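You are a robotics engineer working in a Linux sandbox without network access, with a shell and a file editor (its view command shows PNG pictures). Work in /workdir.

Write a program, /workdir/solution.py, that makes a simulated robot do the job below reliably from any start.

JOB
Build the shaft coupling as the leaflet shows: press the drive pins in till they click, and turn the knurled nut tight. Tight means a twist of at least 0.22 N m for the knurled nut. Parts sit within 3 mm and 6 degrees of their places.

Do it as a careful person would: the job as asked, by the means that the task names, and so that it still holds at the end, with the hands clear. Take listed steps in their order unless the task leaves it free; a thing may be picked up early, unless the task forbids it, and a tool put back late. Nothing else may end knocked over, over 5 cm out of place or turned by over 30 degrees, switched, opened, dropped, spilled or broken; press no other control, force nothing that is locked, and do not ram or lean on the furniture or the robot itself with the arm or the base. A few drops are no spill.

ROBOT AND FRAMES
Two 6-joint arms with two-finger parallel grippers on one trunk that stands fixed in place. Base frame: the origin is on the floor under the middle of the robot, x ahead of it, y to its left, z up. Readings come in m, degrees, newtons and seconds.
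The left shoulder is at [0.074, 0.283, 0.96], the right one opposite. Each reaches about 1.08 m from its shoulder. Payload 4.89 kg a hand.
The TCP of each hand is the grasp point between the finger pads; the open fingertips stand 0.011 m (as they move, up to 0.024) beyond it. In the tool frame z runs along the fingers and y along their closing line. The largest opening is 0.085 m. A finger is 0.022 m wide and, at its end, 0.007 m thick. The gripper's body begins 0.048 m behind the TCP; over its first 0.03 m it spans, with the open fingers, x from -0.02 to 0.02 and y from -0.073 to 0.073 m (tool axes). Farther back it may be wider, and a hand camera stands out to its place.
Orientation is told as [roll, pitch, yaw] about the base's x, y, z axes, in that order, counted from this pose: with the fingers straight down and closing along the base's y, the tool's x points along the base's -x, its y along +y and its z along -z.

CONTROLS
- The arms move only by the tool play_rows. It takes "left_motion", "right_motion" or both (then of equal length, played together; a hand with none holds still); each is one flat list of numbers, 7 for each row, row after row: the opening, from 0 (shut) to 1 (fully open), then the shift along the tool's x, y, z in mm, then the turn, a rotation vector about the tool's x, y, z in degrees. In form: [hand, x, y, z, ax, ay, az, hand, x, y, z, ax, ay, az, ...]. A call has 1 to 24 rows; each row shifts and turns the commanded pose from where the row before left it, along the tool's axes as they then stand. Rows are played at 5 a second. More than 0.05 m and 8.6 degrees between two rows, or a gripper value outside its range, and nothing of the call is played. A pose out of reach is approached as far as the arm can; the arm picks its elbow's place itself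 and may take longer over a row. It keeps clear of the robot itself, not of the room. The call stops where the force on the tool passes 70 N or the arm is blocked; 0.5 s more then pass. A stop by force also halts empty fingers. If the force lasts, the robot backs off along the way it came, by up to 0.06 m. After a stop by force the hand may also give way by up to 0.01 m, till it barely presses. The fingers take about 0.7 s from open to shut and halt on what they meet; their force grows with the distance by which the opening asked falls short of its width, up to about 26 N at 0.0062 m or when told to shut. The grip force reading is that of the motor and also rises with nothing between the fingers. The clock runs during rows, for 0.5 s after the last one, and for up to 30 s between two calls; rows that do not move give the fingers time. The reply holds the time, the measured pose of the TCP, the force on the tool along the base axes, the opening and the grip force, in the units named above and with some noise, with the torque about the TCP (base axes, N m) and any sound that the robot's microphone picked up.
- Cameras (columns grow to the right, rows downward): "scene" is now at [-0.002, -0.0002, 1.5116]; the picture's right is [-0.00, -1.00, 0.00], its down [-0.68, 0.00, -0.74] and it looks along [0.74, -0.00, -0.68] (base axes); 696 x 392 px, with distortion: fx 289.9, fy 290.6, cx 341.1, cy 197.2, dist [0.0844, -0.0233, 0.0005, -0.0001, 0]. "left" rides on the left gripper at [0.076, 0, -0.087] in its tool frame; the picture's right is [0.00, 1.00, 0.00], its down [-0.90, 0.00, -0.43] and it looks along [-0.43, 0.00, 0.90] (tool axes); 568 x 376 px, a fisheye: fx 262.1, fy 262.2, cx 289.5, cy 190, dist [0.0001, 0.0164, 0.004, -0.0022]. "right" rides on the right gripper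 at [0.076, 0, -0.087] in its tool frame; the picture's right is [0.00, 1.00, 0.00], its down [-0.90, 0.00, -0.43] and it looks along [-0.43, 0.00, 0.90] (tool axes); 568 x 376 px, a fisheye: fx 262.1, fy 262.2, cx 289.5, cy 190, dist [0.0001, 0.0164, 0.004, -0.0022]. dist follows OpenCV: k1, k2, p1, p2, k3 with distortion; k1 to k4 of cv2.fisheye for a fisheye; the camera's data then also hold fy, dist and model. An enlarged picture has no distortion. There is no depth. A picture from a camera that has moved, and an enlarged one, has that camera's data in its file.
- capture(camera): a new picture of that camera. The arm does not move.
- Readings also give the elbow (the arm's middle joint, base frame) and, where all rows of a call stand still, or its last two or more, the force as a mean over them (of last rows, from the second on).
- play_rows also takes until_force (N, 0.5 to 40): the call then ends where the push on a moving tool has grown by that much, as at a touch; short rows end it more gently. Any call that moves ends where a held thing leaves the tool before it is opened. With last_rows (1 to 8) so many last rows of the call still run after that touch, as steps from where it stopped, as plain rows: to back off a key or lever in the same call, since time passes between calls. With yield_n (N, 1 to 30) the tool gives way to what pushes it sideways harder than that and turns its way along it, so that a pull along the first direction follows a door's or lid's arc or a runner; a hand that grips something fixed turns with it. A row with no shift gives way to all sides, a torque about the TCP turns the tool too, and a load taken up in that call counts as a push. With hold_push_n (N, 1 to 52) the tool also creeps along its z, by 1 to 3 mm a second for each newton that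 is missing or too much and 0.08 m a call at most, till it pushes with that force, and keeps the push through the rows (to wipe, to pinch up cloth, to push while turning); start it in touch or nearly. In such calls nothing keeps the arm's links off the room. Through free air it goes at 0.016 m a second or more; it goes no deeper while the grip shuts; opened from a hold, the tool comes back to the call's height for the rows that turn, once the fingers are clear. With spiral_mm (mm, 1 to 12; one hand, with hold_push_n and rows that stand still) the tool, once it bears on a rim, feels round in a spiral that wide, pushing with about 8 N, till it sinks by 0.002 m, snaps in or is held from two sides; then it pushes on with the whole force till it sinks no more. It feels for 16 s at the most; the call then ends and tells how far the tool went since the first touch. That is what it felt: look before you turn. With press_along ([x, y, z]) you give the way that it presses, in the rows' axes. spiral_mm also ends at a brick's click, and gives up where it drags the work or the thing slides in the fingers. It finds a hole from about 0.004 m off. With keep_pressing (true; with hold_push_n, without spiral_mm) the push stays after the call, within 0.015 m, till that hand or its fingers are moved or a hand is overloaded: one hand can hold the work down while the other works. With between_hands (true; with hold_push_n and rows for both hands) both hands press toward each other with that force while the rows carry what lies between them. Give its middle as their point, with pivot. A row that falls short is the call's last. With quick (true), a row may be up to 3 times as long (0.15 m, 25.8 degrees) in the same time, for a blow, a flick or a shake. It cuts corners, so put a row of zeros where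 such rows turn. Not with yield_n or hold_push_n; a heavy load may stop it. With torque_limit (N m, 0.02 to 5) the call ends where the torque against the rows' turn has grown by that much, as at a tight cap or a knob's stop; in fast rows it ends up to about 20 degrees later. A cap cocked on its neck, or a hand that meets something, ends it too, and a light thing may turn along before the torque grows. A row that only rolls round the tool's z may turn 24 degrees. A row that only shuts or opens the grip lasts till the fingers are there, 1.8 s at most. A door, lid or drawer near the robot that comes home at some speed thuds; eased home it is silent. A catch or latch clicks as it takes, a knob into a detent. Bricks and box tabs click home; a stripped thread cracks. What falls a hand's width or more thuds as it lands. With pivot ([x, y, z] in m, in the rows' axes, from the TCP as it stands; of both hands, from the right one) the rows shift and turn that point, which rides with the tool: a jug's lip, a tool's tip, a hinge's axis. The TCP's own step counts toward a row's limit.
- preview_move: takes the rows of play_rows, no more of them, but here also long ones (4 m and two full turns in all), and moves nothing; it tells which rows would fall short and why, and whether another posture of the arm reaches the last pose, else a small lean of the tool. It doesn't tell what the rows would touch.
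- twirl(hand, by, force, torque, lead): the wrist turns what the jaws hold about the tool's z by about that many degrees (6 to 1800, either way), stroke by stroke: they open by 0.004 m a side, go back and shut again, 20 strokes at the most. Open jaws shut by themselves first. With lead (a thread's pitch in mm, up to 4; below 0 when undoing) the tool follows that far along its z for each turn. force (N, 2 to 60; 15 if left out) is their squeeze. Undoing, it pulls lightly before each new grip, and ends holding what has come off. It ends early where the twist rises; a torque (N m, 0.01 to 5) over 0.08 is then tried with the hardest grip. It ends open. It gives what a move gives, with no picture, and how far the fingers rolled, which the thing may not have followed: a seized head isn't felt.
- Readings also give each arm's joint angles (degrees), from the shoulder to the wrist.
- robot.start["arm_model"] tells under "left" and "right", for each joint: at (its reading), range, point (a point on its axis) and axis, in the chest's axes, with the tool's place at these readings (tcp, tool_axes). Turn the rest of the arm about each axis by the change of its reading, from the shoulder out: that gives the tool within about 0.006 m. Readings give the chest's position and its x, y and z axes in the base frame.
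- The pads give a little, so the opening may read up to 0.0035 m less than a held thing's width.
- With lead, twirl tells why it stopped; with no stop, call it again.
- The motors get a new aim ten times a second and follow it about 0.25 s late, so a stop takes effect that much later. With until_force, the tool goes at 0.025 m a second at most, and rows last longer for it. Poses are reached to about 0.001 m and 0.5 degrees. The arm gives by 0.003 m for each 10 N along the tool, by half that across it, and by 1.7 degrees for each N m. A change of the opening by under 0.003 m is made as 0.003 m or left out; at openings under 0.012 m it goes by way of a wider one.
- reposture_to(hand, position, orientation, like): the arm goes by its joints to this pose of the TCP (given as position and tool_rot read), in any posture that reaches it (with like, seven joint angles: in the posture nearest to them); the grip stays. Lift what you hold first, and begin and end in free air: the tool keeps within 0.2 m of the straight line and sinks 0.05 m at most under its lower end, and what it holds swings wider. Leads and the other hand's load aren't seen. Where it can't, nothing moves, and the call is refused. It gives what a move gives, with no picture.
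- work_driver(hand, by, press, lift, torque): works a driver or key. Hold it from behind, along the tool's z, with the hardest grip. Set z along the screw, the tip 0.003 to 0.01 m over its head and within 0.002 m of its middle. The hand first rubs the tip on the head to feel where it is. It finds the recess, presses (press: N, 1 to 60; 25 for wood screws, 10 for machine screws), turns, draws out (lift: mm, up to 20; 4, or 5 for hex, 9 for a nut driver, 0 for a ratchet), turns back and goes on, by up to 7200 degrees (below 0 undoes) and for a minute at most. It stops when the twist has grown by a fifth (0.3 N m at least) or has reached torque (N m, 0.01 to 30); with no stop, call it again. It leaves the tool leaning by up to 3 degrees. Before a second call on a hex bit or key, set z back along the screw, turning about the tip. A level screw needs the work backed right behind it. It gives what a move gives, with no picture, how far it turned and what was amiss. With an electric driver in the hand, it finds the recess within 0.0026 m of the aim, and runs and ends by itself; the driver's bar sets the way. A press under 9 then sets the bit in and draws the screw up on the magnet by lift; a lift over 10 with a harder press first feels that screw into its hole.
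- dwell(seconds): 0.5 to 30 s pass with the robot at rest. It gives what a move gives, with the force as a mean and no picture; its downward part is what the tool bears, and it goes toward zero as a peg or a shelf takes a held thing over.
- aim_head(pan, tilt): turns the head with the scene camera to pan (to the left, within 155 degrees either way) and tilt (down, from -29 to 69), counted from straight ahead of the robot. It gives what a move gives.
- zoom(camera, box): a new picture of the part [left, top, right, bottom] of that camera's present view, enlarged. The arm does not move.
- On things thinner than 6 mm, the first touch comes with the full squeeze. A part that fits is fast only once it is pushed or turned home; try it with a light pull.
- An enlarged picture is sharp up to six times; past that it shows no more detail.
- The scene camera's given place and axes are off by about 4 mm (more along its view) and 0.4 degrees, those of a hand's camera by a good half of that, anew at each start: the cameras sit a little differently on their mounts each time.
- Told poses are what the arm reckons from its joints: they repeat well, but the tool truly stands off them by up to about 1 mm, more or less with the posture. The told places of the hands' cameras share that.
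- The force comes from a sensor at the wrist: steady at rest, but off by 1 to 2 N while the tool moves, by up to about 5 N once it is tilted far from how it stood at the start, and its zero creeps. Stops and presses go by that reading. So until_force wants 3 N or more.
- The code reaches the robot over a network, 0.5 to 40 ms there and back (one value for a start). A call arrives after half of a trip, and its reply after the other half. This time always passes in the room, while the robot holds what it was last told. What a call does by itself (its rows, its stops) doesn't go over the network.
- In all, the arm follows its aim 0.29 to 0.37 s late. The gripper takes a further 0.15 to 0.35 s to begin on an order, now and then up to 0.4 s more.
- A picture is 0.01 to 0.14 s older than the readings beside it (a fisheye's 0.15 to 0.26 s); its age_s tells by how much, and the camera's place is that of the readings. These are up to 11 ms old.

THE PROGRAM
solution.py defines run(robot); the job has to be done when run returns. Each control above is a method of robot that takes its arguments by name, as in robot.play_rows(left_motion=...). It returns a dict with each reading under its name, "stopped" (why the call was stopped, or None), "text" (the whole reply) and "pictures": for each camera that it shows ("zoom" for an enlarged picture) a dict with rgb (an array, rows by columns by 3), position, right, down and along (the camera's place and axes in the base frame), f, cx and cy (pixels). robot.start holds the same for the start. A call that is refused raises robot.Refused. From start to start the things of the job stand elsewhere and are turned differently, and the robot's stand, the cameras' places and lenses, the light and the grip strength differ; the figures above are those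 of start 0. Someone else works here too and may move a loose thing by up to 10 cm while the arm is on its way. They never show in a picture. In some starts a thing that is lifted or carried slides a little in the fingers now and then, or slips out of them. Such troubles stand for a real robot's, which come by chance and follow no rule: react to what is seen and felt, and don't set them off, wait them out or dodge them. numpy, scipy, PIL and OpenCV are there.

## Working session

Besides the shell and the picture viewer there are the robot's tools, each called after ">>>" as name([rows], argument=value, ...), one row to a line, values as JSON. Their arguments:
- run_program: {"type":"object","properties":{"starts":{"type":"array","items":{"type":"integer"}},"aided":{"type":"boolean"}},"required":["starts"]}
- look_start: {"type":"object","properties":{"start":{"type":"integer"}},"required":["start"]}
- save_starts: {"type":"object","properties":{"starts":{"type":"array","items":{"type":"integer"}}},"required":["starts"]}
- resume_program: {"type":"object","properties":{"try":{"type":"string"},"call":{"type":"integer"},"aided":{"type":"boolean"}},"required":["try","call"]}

Start 0 reads:
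clock: 0.0
left_position: [0.5208, 0.3313, 1.0225]
left_tool_rot: [0.0, -0.1, 0.0]
left_force: [0.0, 0.0, 0.0]
left_moment: [0.0, 0.0, 0.0]
left_gripper_width: 0.0853
left_gripper_force: 0.1
left_joint angles: [-5.7, -3.2, 0.0, 111.0, 107.8, 90.0, -5.7]
left_elbow: [0.037, 0.411, 1.3841]
right_position: [0.5435, -0.1369, 0.9999]
right_tool_rot: [0.0, 0.1, -0.1]
right_force: [0.0, 0.0, 0.0]
right_moment: [0.0, 0.0, 0.0]
right_gripper_width: 0.0853
right_gripper_force: 0.0
right_joint angles: [16.5, 10.4, 0.0, 99.9, 110.1, 90.0, 16.6]
right_elbow: [0.1322, -0.392, 1.3781]
chest position: [-0.0, -0.0001, 0.9601]
chest axes: [[1.0, 0.0, 0.0], [0.0, 1.0, 0.0], [0.0, 0.0, 1.0]]
head pan, tilt: [-0.1, 42.6]
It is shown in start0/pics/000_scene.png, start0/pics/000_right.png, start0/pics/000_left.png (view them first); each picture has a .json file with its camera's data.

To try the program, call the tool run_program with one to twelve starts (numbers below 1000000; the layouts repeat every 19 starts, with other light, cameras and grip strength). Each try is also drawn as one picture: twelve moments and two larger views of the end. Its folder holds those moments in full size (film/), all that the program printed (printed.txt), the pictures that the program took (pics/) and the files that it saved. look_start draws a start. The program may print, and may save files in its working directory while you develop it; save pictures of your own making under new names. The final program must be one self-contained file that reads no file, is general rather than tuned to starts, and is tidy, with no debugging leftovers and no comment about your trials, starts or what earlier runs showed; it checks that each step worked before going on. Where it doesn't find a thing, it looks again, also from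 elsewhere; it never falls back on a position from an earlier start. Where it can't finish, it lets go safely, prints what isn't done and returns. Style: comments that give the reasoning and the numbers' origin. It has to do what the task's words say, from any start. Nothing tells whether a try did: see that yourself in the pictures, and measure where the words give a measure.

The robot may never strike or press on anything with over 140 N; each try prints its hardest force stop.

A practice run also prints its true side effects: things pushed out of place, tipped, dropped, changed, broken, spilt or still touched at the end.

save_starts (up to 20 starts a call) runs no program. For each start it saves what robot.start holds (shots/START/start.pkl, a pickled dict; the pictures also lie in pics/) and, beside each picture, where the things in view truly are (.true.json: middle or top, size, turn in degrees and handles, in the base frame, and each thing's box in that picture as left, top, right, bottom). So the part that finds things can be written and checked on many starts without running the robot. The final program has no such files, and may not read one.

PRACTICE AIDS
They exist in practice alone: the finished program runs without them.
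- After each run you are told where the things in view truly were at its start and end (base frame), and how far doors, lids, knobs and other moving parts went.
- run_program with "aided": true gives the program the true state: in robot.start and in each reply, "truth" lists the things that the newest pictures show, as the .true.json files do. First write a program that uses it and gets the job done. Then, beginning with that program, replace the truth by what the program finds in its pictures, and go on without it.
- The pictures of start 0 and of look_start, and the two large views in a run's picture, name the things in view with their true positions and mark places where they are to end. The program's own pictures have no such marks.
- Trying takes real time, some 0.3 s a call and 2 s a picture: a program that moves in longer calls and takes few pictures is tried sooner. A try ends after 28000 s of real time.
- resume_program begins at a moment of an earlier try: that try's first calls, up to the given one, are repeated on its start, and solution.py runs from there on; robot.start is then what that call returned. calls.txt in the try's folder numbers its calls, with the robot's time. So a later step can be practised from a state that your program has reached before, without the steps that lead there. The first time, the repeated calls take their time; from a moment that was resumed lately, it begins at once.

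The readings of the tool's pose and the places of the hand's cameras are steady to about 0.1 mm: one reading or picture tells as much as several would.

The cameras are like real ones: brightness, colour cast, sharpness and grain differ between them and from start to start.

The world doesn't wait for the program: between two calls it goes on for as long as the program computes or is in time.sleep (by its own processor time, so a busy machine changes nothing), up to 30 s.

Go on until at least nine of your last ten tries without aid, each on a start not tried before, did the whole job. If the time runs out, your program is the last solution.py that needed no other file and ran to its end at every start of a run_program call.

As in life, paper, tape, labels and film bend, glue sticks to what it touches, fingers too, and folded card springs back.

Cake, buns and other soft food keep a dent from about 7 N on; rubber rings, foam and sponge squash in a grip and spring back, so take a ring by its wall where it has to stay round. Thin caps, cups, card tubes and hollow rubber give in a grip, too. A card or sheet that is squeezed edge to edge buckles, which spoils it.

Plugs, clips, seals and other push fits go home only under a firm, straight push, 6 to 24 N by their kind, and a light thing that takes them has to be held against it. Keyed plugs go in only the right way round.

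```bash
cd /workdir; ls -laR . | head -50; cat start0/pics/*.json; nproc; free -g; python3 -c "import cv2,scipy,numpy;print(cv2.__version__,scipy.__version__,numpy.__version__)"
```

```text
.:
total 16
drwxr-xr-x  4 agent agent 4096 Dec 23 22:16 .
drwxr-xr-x 22 root  root  4096 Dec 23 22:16 ..
drwxr-xr-x  2 agent agent 4096 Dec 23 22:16 pics
drwxr-xr-x  3 agent agent 4096 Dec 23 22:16 start0

./pics:
total 8
drwxr-xr-x 2 agent agent 4096 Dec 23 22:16 .
drwxr-xr-x 4 agent agent 4096 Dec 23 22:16 ..

./start0:
total 12
drwxr-xr-x 3 agent agent 4096 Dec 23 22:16 .
drwxr-xr-x 4 agent agent 4096 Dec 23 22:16 ..
drwxr-xr-x 2 agent agent 4096 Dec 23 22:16 pics

./start0/pics:
total 964
drwxr-xr-x 2 agent agent   4096 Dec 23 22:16 .
drwxr-xr-x 3 agent agent   4096 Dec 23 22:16 ..
-rw-r--r-- 1 agent agent    270 Jan  1  1970 000_left.json
-rw-r--r-- 1 agent agent 333743 Jan  1  1970 000_left.png
-rw-r--r-- 1 agent agent    270 Jan  1  1970 000_right.json
-rw-r--r-- 1 agent agent 251728 Jan  1  1970 000_right.png
-rw-r--r-- 1 agent agent    276 Jan  1  1970 000_scene.json
-rw-r--r-- 1 agent agent 375317 Jan  1  1970 000_scene.png
{"position": [0.4447, 0.3311, 1.1104], "right": [0.0003, 1.0, 0.0021], "down": [0.9022, -0.0012, 0.4313], "along": [0.4313, 0.0017, -0.9022], "f": 262.1, "cx": 289.5, "cy": 190.0, "fy": 262.2, "dist": [0.0001, 0.0164, 0.004, -0.0022], "model": "fisheye", "age_s": 0.192}{"position": [0.4675, -0.1364, 1.088], "right": [0.0006, 1.0, 0.0018], "down": [0.9035, -0.0013, 0.4287], "along": [0.4287, 0.0015, -0.9035], "f": 262.1, "cx": 289.5, "cy": 190.0, "fy": 262.2, "dist": [0.0001, 0.0164, 0.004, -0.0022], "model": "fisheye", "age_s": 0.203}{"position": [-0.002, -0.0002, 1.5116], "right": [-0.0019, -1.0, 0.0], "down": [-0.6769, 0.0013, -0.7361], "along": [0.7361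, -0.0014, -0.6769], "f": 289.9, "cx": 341.1, "cy": 197.2, "fy": 290.6, "dist": [0.0844, -0.0233, 0.0005, -0.0001, 0], "model": "radial", "age_s": 0.035}2
               total        used        free      shared  buff/cache   available
Mem:               3           0           3           0           0           3
Swap:              0           0           0
4.12.0 1.16.1 2.3.5
```

View /workdir/start0/pics/000_scene.png

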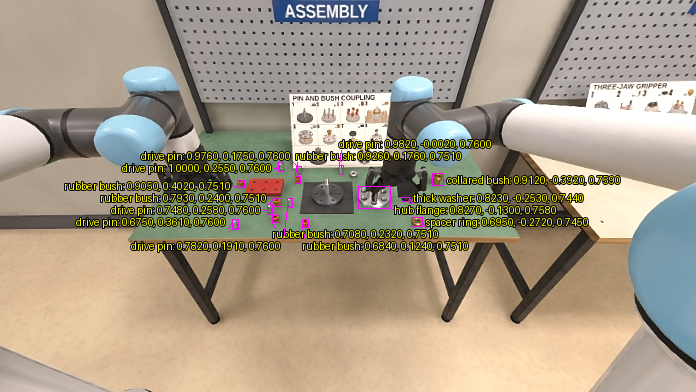

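View /workdir/start0/pics/000_right.png

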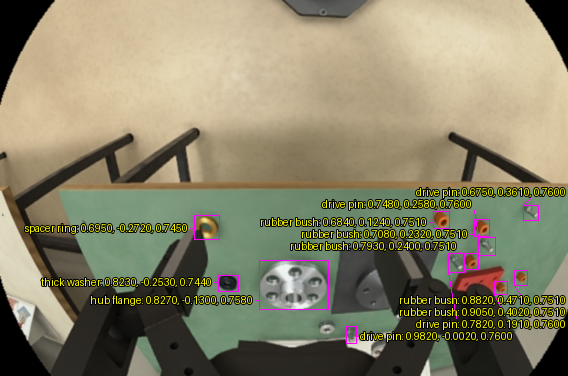

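View /workdir/start0/pics/000_left.png

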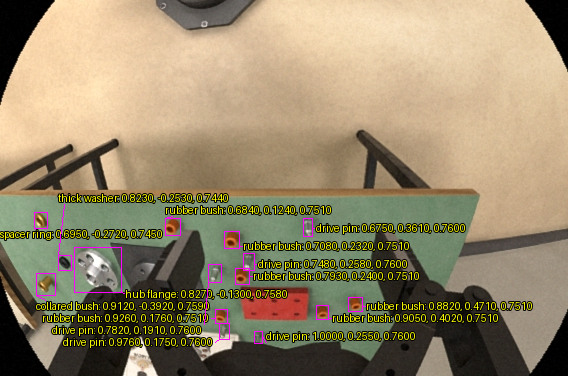

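>>> save_starts(starts=[0,1,2,3,4,5,6,7,8,9,10,11,12,13,14,15,16,17,18])

```text
shots/0: start.pkl, pics/000_scene.true.json, pics/000_right.true.json, pics/000_left.true.json
shots/1: start.pkl, pics/000_scene.true.json, pics/000_right.true.json, pics/000_left.true.json
shots/2: start.pkl, pics/000_scene.true.json, pics/000_right.true.json, pics/000_left.true.json
shots/3: start.pkl, pics/000_scene.true.json, pics/000_right.true.json, pics/000_left.true.json
shots/4: start.pkl, pics/000_scene.true.json, pics/000_right.true.json, pics/000_left.true.json
shots/5: start.pkl, pics/000_scene.true.json, pics/000_right.true.json, pics/000_left.true.json
shots/6: start.pkl, pics/000_scene.true.json, pics/000_right.true.json, pics/000_left.true.json
shots/7: start.pkl, pics/000_scene.true.json, pics/000_right.true.json, pics/000_left.true.json
shots/8: start.pkl, pics/000_scene.true.json, pics/000_right.true.json, pics/000_left.true.json
shots/9: start.pkl, pics/000_scene.true.json, pics/000_right.true.json, pics/000_left.true.json
shots/10: start.pkl, pics/000_scene.true.json, pics/000_right.true.json, pics/000_left.true.json
shots/11: start.pkl, pics/000_scene.true.json, pics/000_right.true.json, pics/000_left.true.json
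shots/12: start.pkl, pics/000_scene.true.json, pics/000_right.true.json, pics/000_left.true.json
shots/13: start.pkl, pics/000_scene.true.json, pics/000_right.true.json, pics/000_left.true.json
shots/14: start.pkl, pics/000_scene.true.json, pics/000_right.true.json, pics/000_left.true.json
shots/15: start.pkl, pics/000_scene.true.json, pics/000_right.true.json, pics/000_left.true.json
shots/16: start.pkl, pics/000_scene.true.json, pics/000_right.true.json, pics/000_left.true.json
shots/17: start.pkl, pics/000_scene.true.json, pics/000_right.true.json, pics/000_left.true.json
shots/18: start.pkl, pics/000_scene.true.json, pics/000_right.true.json, pics/000_left.true.json
```

```bash
cd /workdir; cat > solution.py <<'E'
import numpy as np, pickle
def run(robot):
    print(robot.start.keys())
    print(robot.start['text'])
    print(robot.start['arm_model'])
    print(robot.start.get('truth'))
    r=robot.zoom(camera='scene', box=[280,85,400,175])
    print(r.keys()); print(r['text'])
    print({k:v for k,v in r['pictures']['zoom'].items() if k!='rgb'}, r['pictures']['zoom']['rgb'].shape)
    r=robot.zoom(camera='scene', box=[285,90,345,135])
    r=robot.zoom(camera='scene', box=[335,90,395,135])
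    r=robot.zoom(camera='scene', box=[285,125,345,170])
    r=robot.zoom(camera='scene', box=[335,125,395,170])
    r=robot.zoom(camera='scene', box=[290,160,400,230])
    r=robot.zoom(camera='scene', box=[220,155,330,235])
    r=robot.zoom(camera='scene', box=[350,155,460,235])
E
```

```text
(no output)
```

>>> run_program(starts=[0], aided=true)

```text
start 0: the program ran to its end; ended at 0 s after 8 calls; force stops 0; side effects: none; picture: runs/002_start0/film.png
truly, at the start (base frame, m): rubber bush middle [0.708, 0.232, 0.751], turned -13.0 degrees; rubber bush middle [0.882, 0.471, 0.751], turned 100.0 degrees; rubber bush middle [0.793, 0.24, 0.751], turned -136.0 degrees; rubber bush middle [0.905, 0.402, 0.751], turned -100.0 degrees; rubber bush middle [0.684, 0.124, 0.751], turned -50.0 degrees; rubber bush middle [0.926, 0.176, 0.751], turned -110.0 degrees; spacer ring middle [0.695, -0.272, 0.745], turned 81.0 degrees; hub flange middle [0.827, -0.13, 0.758], turned 56.0 degrees; collared bush middle [0.912, -0.392, 0.759], turned 72.0 degrees; thick washer middle [0.823, -0.253, 0.744], turned -12.0 degrees; drive pin middle [0.748, 0.258, 0.76], turned 146.0 degrees; drive pin middle [1.0, 0.255, 0.76], turned 68.0 degrees; drive pin middle [0.982, -0.002, 0.76], turned -76.0 degrees; drive pin middle [0.782, 0.191, 0.76], turned -46.0 degrees; drive pin middle [0.976, 0.175, 0.76], turned 54.0 degrees; drive pin middle [0.675, 0.361, 0.76], turned -145.0 degrees
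truly, at the end (base frame, m): rubber bush middle [0.708, 0.232, 0.751], turned -13.0 degrees; rubber bush middle [0.882, 0.471, 0.751], turned 100.0 degrees; rubber bush middle [0.793, 0.24, 0.751], turned -136.0 degrees; rubber bush middle [0.905, 0.402, 0.751], turned -100.0 degrees; rubber bush middle [0.684, 0.124, 0.751], turned -50.0 degrees; rubber bush middle [0.926, 0.176, 0.751], turned -110.0 degrees; spacer ring middle [0.695, -0.272, 0.745], turned 81.0 degrees; hub flange middle [0.827, -0.13, 0.758], turned 56.0 degrees; collared bush middle [0.912, -0.392, 0.759], turned 72.0 degrees; thick washer middle [0.823, -0.253, 0.744], turned -12.0 degrees; drive pin middle [0.748, 0.258, 0.76], turned 146.0 degrees; drive pin middle [1.0, 0.255, 0.76], turned 68.0 degrees; drive pin middle [0.982, -0.002, 0.76], turned -76.0 degrees; drive pin middle [0.782, 0.191, 0.76], turned -46.0 degrees; drive pin middle [0.976, 0.175, 0.76], turned 54.0 degrees; drive pin middle [0.675, 0.361, 0.76], turned -145.0 degrees
'centre': [0.882, 0.471, 0.751], 'size': [0.022, 0.022, 0.022], 'yaw': 100.0, 'tilt': 0, 'foot_top_z': [0.74, 0.762]}, {'name': 'rubber bush', 'centre': [0.793, 0.24, 0.751], 'size': [0.022, 0.022, 0.022], 'yaw': -136.0, 'tilt': 0, 'foot_top_z': [0.74, 0.762]}, {'name': 'rubber bush', 'centre': [0.905, 0.402, 0.751], 'size': [0.022, 0.022, 0.022], 'yaw': -100.0, 'tilt': 0, 'foot_top_z': [0.74, 0.762]}, {'name': 'rubber bush', 'centre': [0.684, 0.124, 0.751], 'size': [0.022, 0.022, 0.022], 'yaw': -50.0, 'tilt': 0, 'foot_top_z': [0.74, 0.762]}, {'name': 'rubber bush', 'centre': [0.926, 0.176, 0.751], 'size': [0.022, 0.022, 0.022], 'yaw': -110.0, 'tilt': 0, 'foot_top_z': [0.74, 0.762]}, {'name': 'spacer ring', 'centre': [0.695, -0.272, 0.745], 'size':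 [0.038, 0.038, 0.01], 'yaw': 81.0, 'tilt': 0, 'foot_top_z': [0.74, 0.75]}, {'name': 'hub flange', 'centre': [0.827, -0.13, 0.758], 'size': [0.124, 0.124, 0.036], 'yaw': 56.0, 'tilt': 0, 'foot_top_z': [0.74, 0.776]}, {'name': 'collared bush', 'centre': [0.912, -0.392, 0.759], 'size': [0.04, 0.04, 0.038], 'yaw': 72.0, 'tilt': 0, 'foot_top_z': [0.74, 0.778]}, {'name': 'thick washer', 'centre': [0.823, -0.253, 0.744], 'size': [0.036, 0.036, 0.009], 'yaw': -12.0, 'tilt': 0, 'foot_top_z': [0.74, 0.749]}, {'name': 'drive pin', 'centre': [0.748, 0.258, 0.76], 'size': [0.016, 0.016, 0.04], 'yaw': 146.0, 'tilt': 0, 'foot_top_z': [0.74, 0.78]}, {'name': 'drive pin', 'centre': [1.0, 0.255, 0.76], 'size': [0.016, 0.016, 0.04], 'yaw': 68.0, 'tilt': 0, 'foot_top_z': [0.74, 0.78]}, {'name': 'drive pin', 'centre': [0.982, -0.002, 0.76], 'size': [0.016, 0.016, 0.04], 'yaw': -76.0, 'tilt': 0, 'foot_top_z': [0.74, 0.78]}, {'name': 'drive pin', 'centre': [0.782, 0.191, 0.76], 'size': [0.016, 0.016, 0.04], 'yaw': -46.0, 'tilt': 0, 'foot_top_z': [0.74, 0.78]}, {'name': 'drive pin', 'centre': [0.976, 0.175, 0.76], 'size': [0.016, 0.016, 0.04], 'yaw': 54.0, 'tilt': 0, 'foot_top_z': [0.74, 0.78]}, {'name': 'drive pin', 'centre': [0.675, 0.361, 0.76], 'size': [0.016, 0.016, 0.04], 'yaw': -145.0, 'tilt': 0, 'foot_top_z': [0.74, 0.78]}]
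dict_keys(['stopped', 'text', '4.40 times; it has an f, cx and cy of its own', 'truth', 'pictures'])
4.40 times; it has an f, cx and cy of its own
{'position': array([-2.0000e-03, -2.0000e-04,  1.5116e+00]), 'right': array([-0.0019, -1.    ,  0.    ]), 'down': array([-0.6769,  0.0013, -0.7361]), 'along': array([ 0.7361, -0.0014, -0.6769]), 'f': 1274.2, 'cx': 352.7, 'cy': 486.5, 'age_s': 0.032} (390, 696, 3)
```

```bash
cd /workdir; ls -R runs | head -60; head -c 6000 runs/002_start0/printed.txt; cat shots/0/pics/000_scene.true.json | head -c 5000
```

```text
runs:
002_start0

runs/002_start0:
calls.txt
film
film.png
pics
printed.txt
solution.py

runs/002_start0/film:
00_0s.png
01_0s.png
02_0s.png
03_0s.png
04_0s.png
05_0s.png
06_0s.png
07_0s.png
08_0s.png
09_0s.png
10_0s.png
11_0s.png

runs/002_start0/pics:
000_left.json
000_left.png
000_right.json
000_right.png
000_scene.json
000_scene.png
001_zoom.json
001_zoom.png
002_zoom.json
002_zoom.png
003_zoom.json
003_zoom.png
004_zoom.json
004_zoom.png
005_zoom.json
005_zoom.png
006_zoom.json
006_zoom.png
007_zoom.json
007_zoom.png
008_zoom.json
008_zoom.png
dict_keys(['stopped', 'text', 'clock', 'left_position', 'left_tool_rot', 'left_force', 'left_moment', 'left_gripper_width', 'left_gripper_force', 'left_joint angles', 'left_elbow', 'right_position', 'right_tool_rot', 'right_force', 'right_moment', 'right_gripper_width', 'right_gripper_force', 'right_joint angles', 'right_elbow', 'chest position', 'chest axes', 'head pan, tilt', 'truth', 'pictures', 'arm_model'])
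clock: 0.0
left_position: [0.5208, 0.3313, 1.0225]
left_tool_rot: [0.0, -0.1, 0.0]
left_force: [0.0, 0.0, 0.0]
left_moment: [0.0, 0.0, 0.0]
left_gripper_width: 0.0853
left_gripper_force: 0.1
left_joint angles: [-5.7, -3.2, 0.0, 111.0, 107.8, 90.0, -5.7]
left_elbow: [0.037, 0.411, 1.3841]
right_position: [0.5435, -0.1369, 0.9999]
right_tool_rot: [0.0, 0.1, -0.1]
right_force: [0.0, 0.0, 0.0]
right_moment: [0.0, 0.0, 0.0]
right_gripper_width: 0.0853
right_gripper_force: 0.0
right_joint angles: [16.5, 10.4, 0.0, 99.9, 110.1, 90.0, 16.6]
right_elbow: [0.1322, -0.392, 1.3781]
chest position: [-0.0, -0.0001, 0.9601]
chest axes: [[1.0, 0.0, 0.0], [0.0, 1.0, 0.0], [0.0, 0.0, 1.0]]
head pan, tilt: [-0.1, 42.6]
{'left': {'at': [-5.68, -3.2, 0.0, 110.98, 107.84, 90.02, -5.72], 'range': [[-170.0, 170.0], [-95.0, 112.0], [0.0, 0.0], [2.0, 164.0], [-66.0, 273.0], [-170.0, 170.0], [-175.0, 175.0]], 'point': [[0.06, 0.42, 0.0], [0.0737, 0.2827, 0.0], [0.0737, 0.2827, 0.0], [0.0371, 0.4107, 0.4243], [0.4086, 0.4476, 0.3046], [0.4211, 0.3213, 0.3046], [0.5207, 0.3312, 0.2047]], 'axis': [[0.0, 0.0, -1.0], [-0.099, 0.9951, 0.0], [0.0, 0.0, 0.0], [-0.099, 0.9951, 0.0], [0.099, -0.9951, 0.0], [0.9951, 0.099, 0.0011], [-0.0011, -0.0004, 1.0]], 'slides': [False, False, False, False, False, False, False], 'tcp': [0.5209, 0.3313, 0.0627], 'tool_axes': [[-1.0, 0.0007, -0.0011], [0.0007, 1.0, 0.0004], [0.0011, 0.0004, -1.0]]}, 'right': {'at': [16.5, 10.39, 0.0, 99.85, 110.14, 89.97, 16.56], 'range': [[-170.0, 170.0], [-95.0, 112.0], [0.0, 0.0], [2.0, 164.0], [-66.0, 273.0], [-170.0, 170.0], [-175.0, 175.0]], 'point': [[0.06, -0.42, 0.0], [0.0208, -0.2877, 0.0], [0.0208, -0.2877, 0.0], [0.1315, -0.3915, 0.418], [0.4842, -0.2871, 0.2824], [0.4481, -0.1653, 0.2824], [0.5438, -0.1369, 0.1822]], 'axis':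 [[0.0, 0.0, 1.0], [-0.284, 0.9588, 0.0], [0.0, 0.0, 0.0], [-0.284, 0.9588, 0.0], [0.284, -0.9588, 0.0], [-0.9588, -0.284, 0.0018], [-0.0019, 0.0, -1.0]], 'slides': [False, False, False, False, False, False, False], 'tcp': [0.5435, -0.1369, 0.0402], 'tool_axes': [[-1.0, 0.001, 0.0019], [0.001, 1.0, 0.0], [-0.0019, 0.0, -1.0]]}}
[{'name': 'rubber bush', 'centre': [0.708, 0.232, 0.751], 'size': [0.022, 0.022, 0.022], 'yaw': -13.0, 'tilt': 0, 'foot_top_z': [0.74, 0.762]}, {'name': 'rubber bush', 'centre': [0.882, 0.471, 0.751], 'size': [0.022, 0.022, 0.022], 'yaw': 100.0, 'tilt': 0, 'foot_top_z': [0.74, 0.762]}, {'name': 'rubber bush', 'centre': [0.793, 0.24, 0.751], 'size': [0.022, 0.022, 0.022], 'yaw': -136.0, 'tilt': 0, 'foot_top_z': [0.74, 0.762]}, {'name': 'rubber bush', 'centre': [0.905, 0.402, 0.751], 'size': [0.022, 0.022, 0.022], 'yaw': -100.0, 'tilt': 0, 'foot_top_z': [0.74, 0.762]}, {'name': 'rubber bush', 'centre': [0.684, 0.124, 0.751], 'size': [0.022, 0.022, 0.022], 'yaw': -50.0, 'tilt': 0, 'foot_top_z': [0.74, 0.762]}, {'name': 'rubber bush', 'centre': [0.926, 0.176, 0.751], 'size': [0.022, 0.022, 0.022], 'yaw': -110.0, 'tilt': 0, 'foot_top_z': [0.74, 0.762]}, {'name': 'spacer ring', 'centre': [0.695, -0.272, 0.745], 'size': [0.038, 0.038, 0.01], 'yaw': 81.0, 'tilt': 0, 'foot_top_z': [0.74, 0.75]}, {'name': 'hub flange', 'centre': [0.827, -0.13, 0.758], 'size': [0.124, 0.124, 0.036], 'yaw': 56.0, 'tilt': 0, 'foot_top_z': [0.74, 0.776]}, {'name': 'collared bush', 'centre': [0.912, -0.392, 0.759], 'size': [0.04, 0.04, 0.038], 'yaw': 72.0, 'tilt': 0, 'foot_top_z': [0.74, 0.778]}, {'name': 'thick washer', 'centre': [0.823, -0.253, 0.744], 'size': [0.036, 0.036, 0.009], 'yaw': -12.0, 'tilt': 0, 'foot_top_z': [0.74, 0.749]}, {'name': 'drive pin', 'centre': [0.748,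 0.258, 0.76], 'size': [0.016, 0.016, 0.04], 'yaw': 146.0, 'tilt': 0, 'foot_top_z': [0.74, 0.78]}, {'name': 'drive pin', 'centre': [1.0, 0.255, 0.76], 'size': [0.016, 0.016, 0.04], 'yaw': 68.0, 'tilt': 0, 'foot_top_z': [0.74, 0.78]}, {'name': 'drive pin', 'centre': [0.982, -0.002, 0.76], 'size': [0.016, 0.016, 0.04], 'yaw': -76.0, 'tilt': 0, 'foot_top_z': [0.74, 0.78]}, {'name': 'drive pin', 'centre': [0.782, 0.191, 0.76], 'size': [0.016, 0.016, 0.04], 'yaw': -46.0, 'tilt': 0, 'foot_top_z': [0.74, 0.78]}, {'name': 'drive pin', 'centre': [0.976, 0.175, 0.76], 'size': [0.016, 0.016, 0.04], 'yaw': 54.0, 'tilt': 0, 'foot_top_z': [0.74, 0.78]}, {'name': 'drive pin', 'centre': [0.675, 0.361, 0.76], 'size': [0.016, 0.016, 0.04], 'yaw': -145.0, 'tilt': 0, 'foot_top_z': [0.74, 0.78]}]
dict_keys(['stopped', 'text', '4.40 times; it has an f, cx and cy of its own', 'truth', 'pictures'])
4.40 times; it has an f, cx and cy of its own
{'position': array([-2.0000e-03, -2.0000e-04,  1.5116e+00]), 'right': array([-0.0019, -1.    ,  0.    ]), 'down': array([-0.6769,  0.0013, -0.7361]), 'along': array([ 0.7361, -0.0014, -0.6769]), 'f': 1274.2, 'cx': 352.7, 'cy': 486.5, 'age_s': 0.032} (390, 696, 3)
{"time_s": 0.0, "things": [{"name": "rubber bush", "centre": [0.708, 0.232, 0.751], "size": [0.022, 0.022, 0.022], "yaw": -13.0, "tilt": 0, "foot_top_z": [0.74, 0.762], "box": [272, 215, 279, 222]}, {"name": "rubber bush", "centre": [0.882, 0.471, 0.751], "size": [0.022, 0.022, 0.022], "yaw": 100.0, "tilt": 0, "foot_top_z": [0.74, 0.762]}, {"name": "rubber bush", "centre": [0.793, 0.24, 0.751], "size": [0.022, 0.022, 0.022], "yaw": -136.0, "tilt": 0, "foot_top_z": [0.74, 0.762], "box": [273, 198, 281, 206]}, {"name": "rubber bush", "centre": [0.905, 0.402, 0.751], "size": [0.022, 0.022, 0.022], "yaw":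 -100.0, "tilt": 0, "foot_top_z": [0.74, 0.762], "box": [237, 180, 244, 187]}, {"name": "rubber bush", "centre": [0.684, 0.124, 0.751], "size": [0.022, 0.022, 0.022], "yaw": -50.0, "tilt": 0, "foot_top_z": [0.74, 0.762], "box": [302, 219, 308, 227]}, {"name": "rubber bush", "centre": [0.926, 0.176, 0.751], "size": [0.022, 0.022, 0.022], "yaw": -110.0, "tilt": 0, "foot_top_z": [0.74, 0.762], "box": [295, 176, 300, 183]}, {"name": "spacer ring", "centre": [0.695, -0.272, 0.745], "size": [0.038, 0.038, 0.01], "yaw": 81.0, "tilt": 0, "foot_top_z": [0.74, 0.75], "box": [411, 217, 422, 226]}, {"name": "hub flange", "centre": [0.827, -0.13, 0.758], "size": [0.124, 0.124, 0.036], "yaw": 56.0, "tilt": 0, "foot_top_z": [0.74, 0.776], "box": [358, 186, 390, 208]}, {"name": "collared bush", "centre": [0.912, -0.392, 0.759], "size": [0.04, 0.04, 0.038], "yaw": 72.0, "tilt": 0, "foot_top_z": [0.74, 0.778], "box": [432, 173, 443, 185]}, {"name": "thick washer", "centre": [0.823, -0.253, 0.744], "size": [0.036, 0.036, 0.009], "yaw": -12.0, "tilt": 0, "foot_top_z": [0.74, 0.749], "box": [401, 197, 409, 201]}, {"name": "drive pin", "centre": [0.748, 0.258, 0.76], "size": [0.016, 0.016, 0.04], "yaw": 146.0, "tilt": 0, "foot_top_z": [0.74, 0.78], "box": [267, 204, 272, 214]}, {"name": "drive pin", "centre": [1.0, 0.255, 0.76], "size": [0.016, 0.016, 0.04], "yaw": 68.0, "tilt": 0, "foot_top_z": [0.74, 0.78], "box": [278, 162, 283, 171]}, {"name": "drive pin", "centre": [0.982, -0.002, 0.76], "size": [0.016, 0.016, 0.04], "yaw": -76.0, "tilt": 0, "foot_top_z": [0.74, 0.78], "box": [339, 165, 343, 174]}, {"name": "drive pin", "centre": [0.782, 0.191, 0.76], "size": [0.016, 0.016, 0.04], "yaw": -46.0, "tilt": 0, "foot_top_z": [0.74, 0.78], "box": [287, 198, 292, 207]}, {"name": "drive pin", "centre":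 [0.976, 0.175, 0.76], "size": [0.016, 0.016, 0.04], "yaw": 54.0, "tilt": 0, "foot_top_z": [0.74, 0.78], "box": [297, 166, 301, 174]}, {"name": "drive pin", "centre": [0.675, 0.361, 0.76], "size": [0.016, 0.016, 0.04], "yaw": -145.0, "tilt": 0, "foot_top_z": [0.74, 0.78], "box": [232, 219, 238, 229]}]}
```

View /workdir/runs/002_start0/film.png

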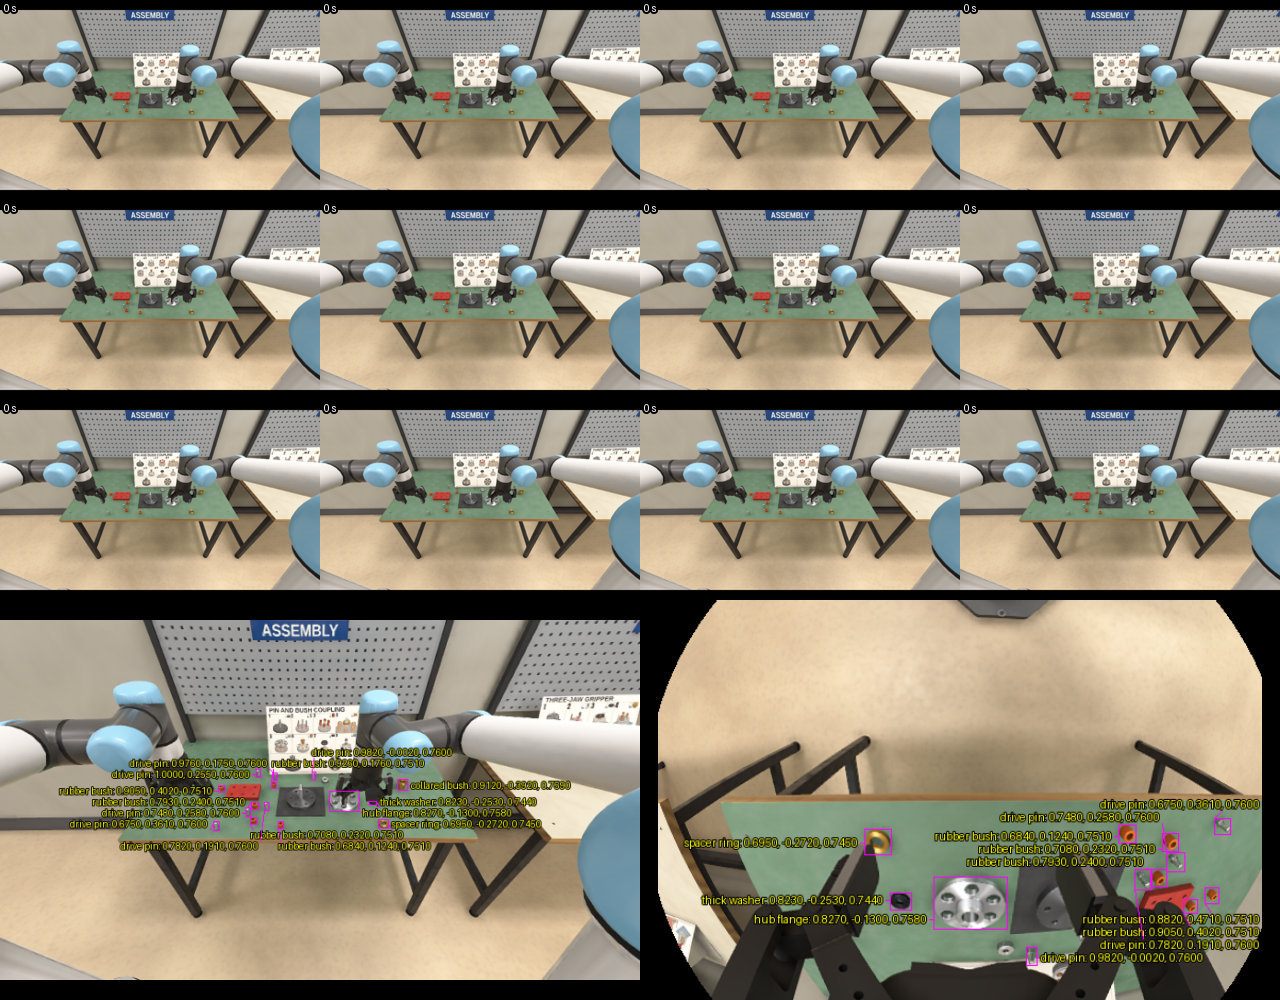

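View /workdir/runs/002_start0/pics/001_zoom.png

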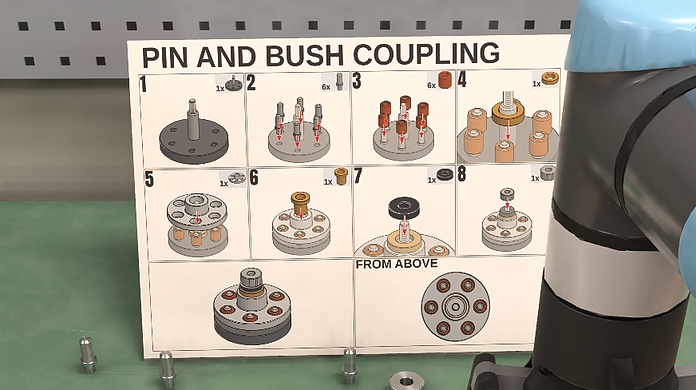

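```bash
cd /workdir; mkdir -p tmp; cat > mont.py <<'E'
import sys, cv2, numpy as np
def mont(files,out,cols=2,scale=1.0):
    ims=[cv2.imread(f) if isinstance(f,str) else f for f in files]
    if scale!=1: ims=[cv2.resize(i,None,fx=scale,fy=scale,interpolation=cv2.INTER_AREA if scale<1 else cv2.INTER_CUBIC) for i in ims]
    h=max(i.shape[0] for i in ims); w=max(i.shape[1] for i in ims)
    rows=(len(ims)+cols-1)//cols
    M=np.zeros((rows*h,cols*w,3),np.uint8)
    for k,i in enumerate(ims):
        M[(k//cols)*h:(k//cols)*h+i.shape[0],(k%cols)*w:(k%cols)*w+i.shape[1]]=i
    cv2.imwrite(out,M)
if __name__=='__main__':
    mont(sys.argv[4:],sys.argv[1],int(sys.argv[2]),float(sys.argv[3]))
E
python3 mont.py tmp/a.png 2 1 runs/002_start0/pics/00[2-5]_zoom.png; python3 mont.py tmp/b.png 2 1 runs/002_start0/pics/00[6-8]_zoom.png
```

```text
(no output)
```

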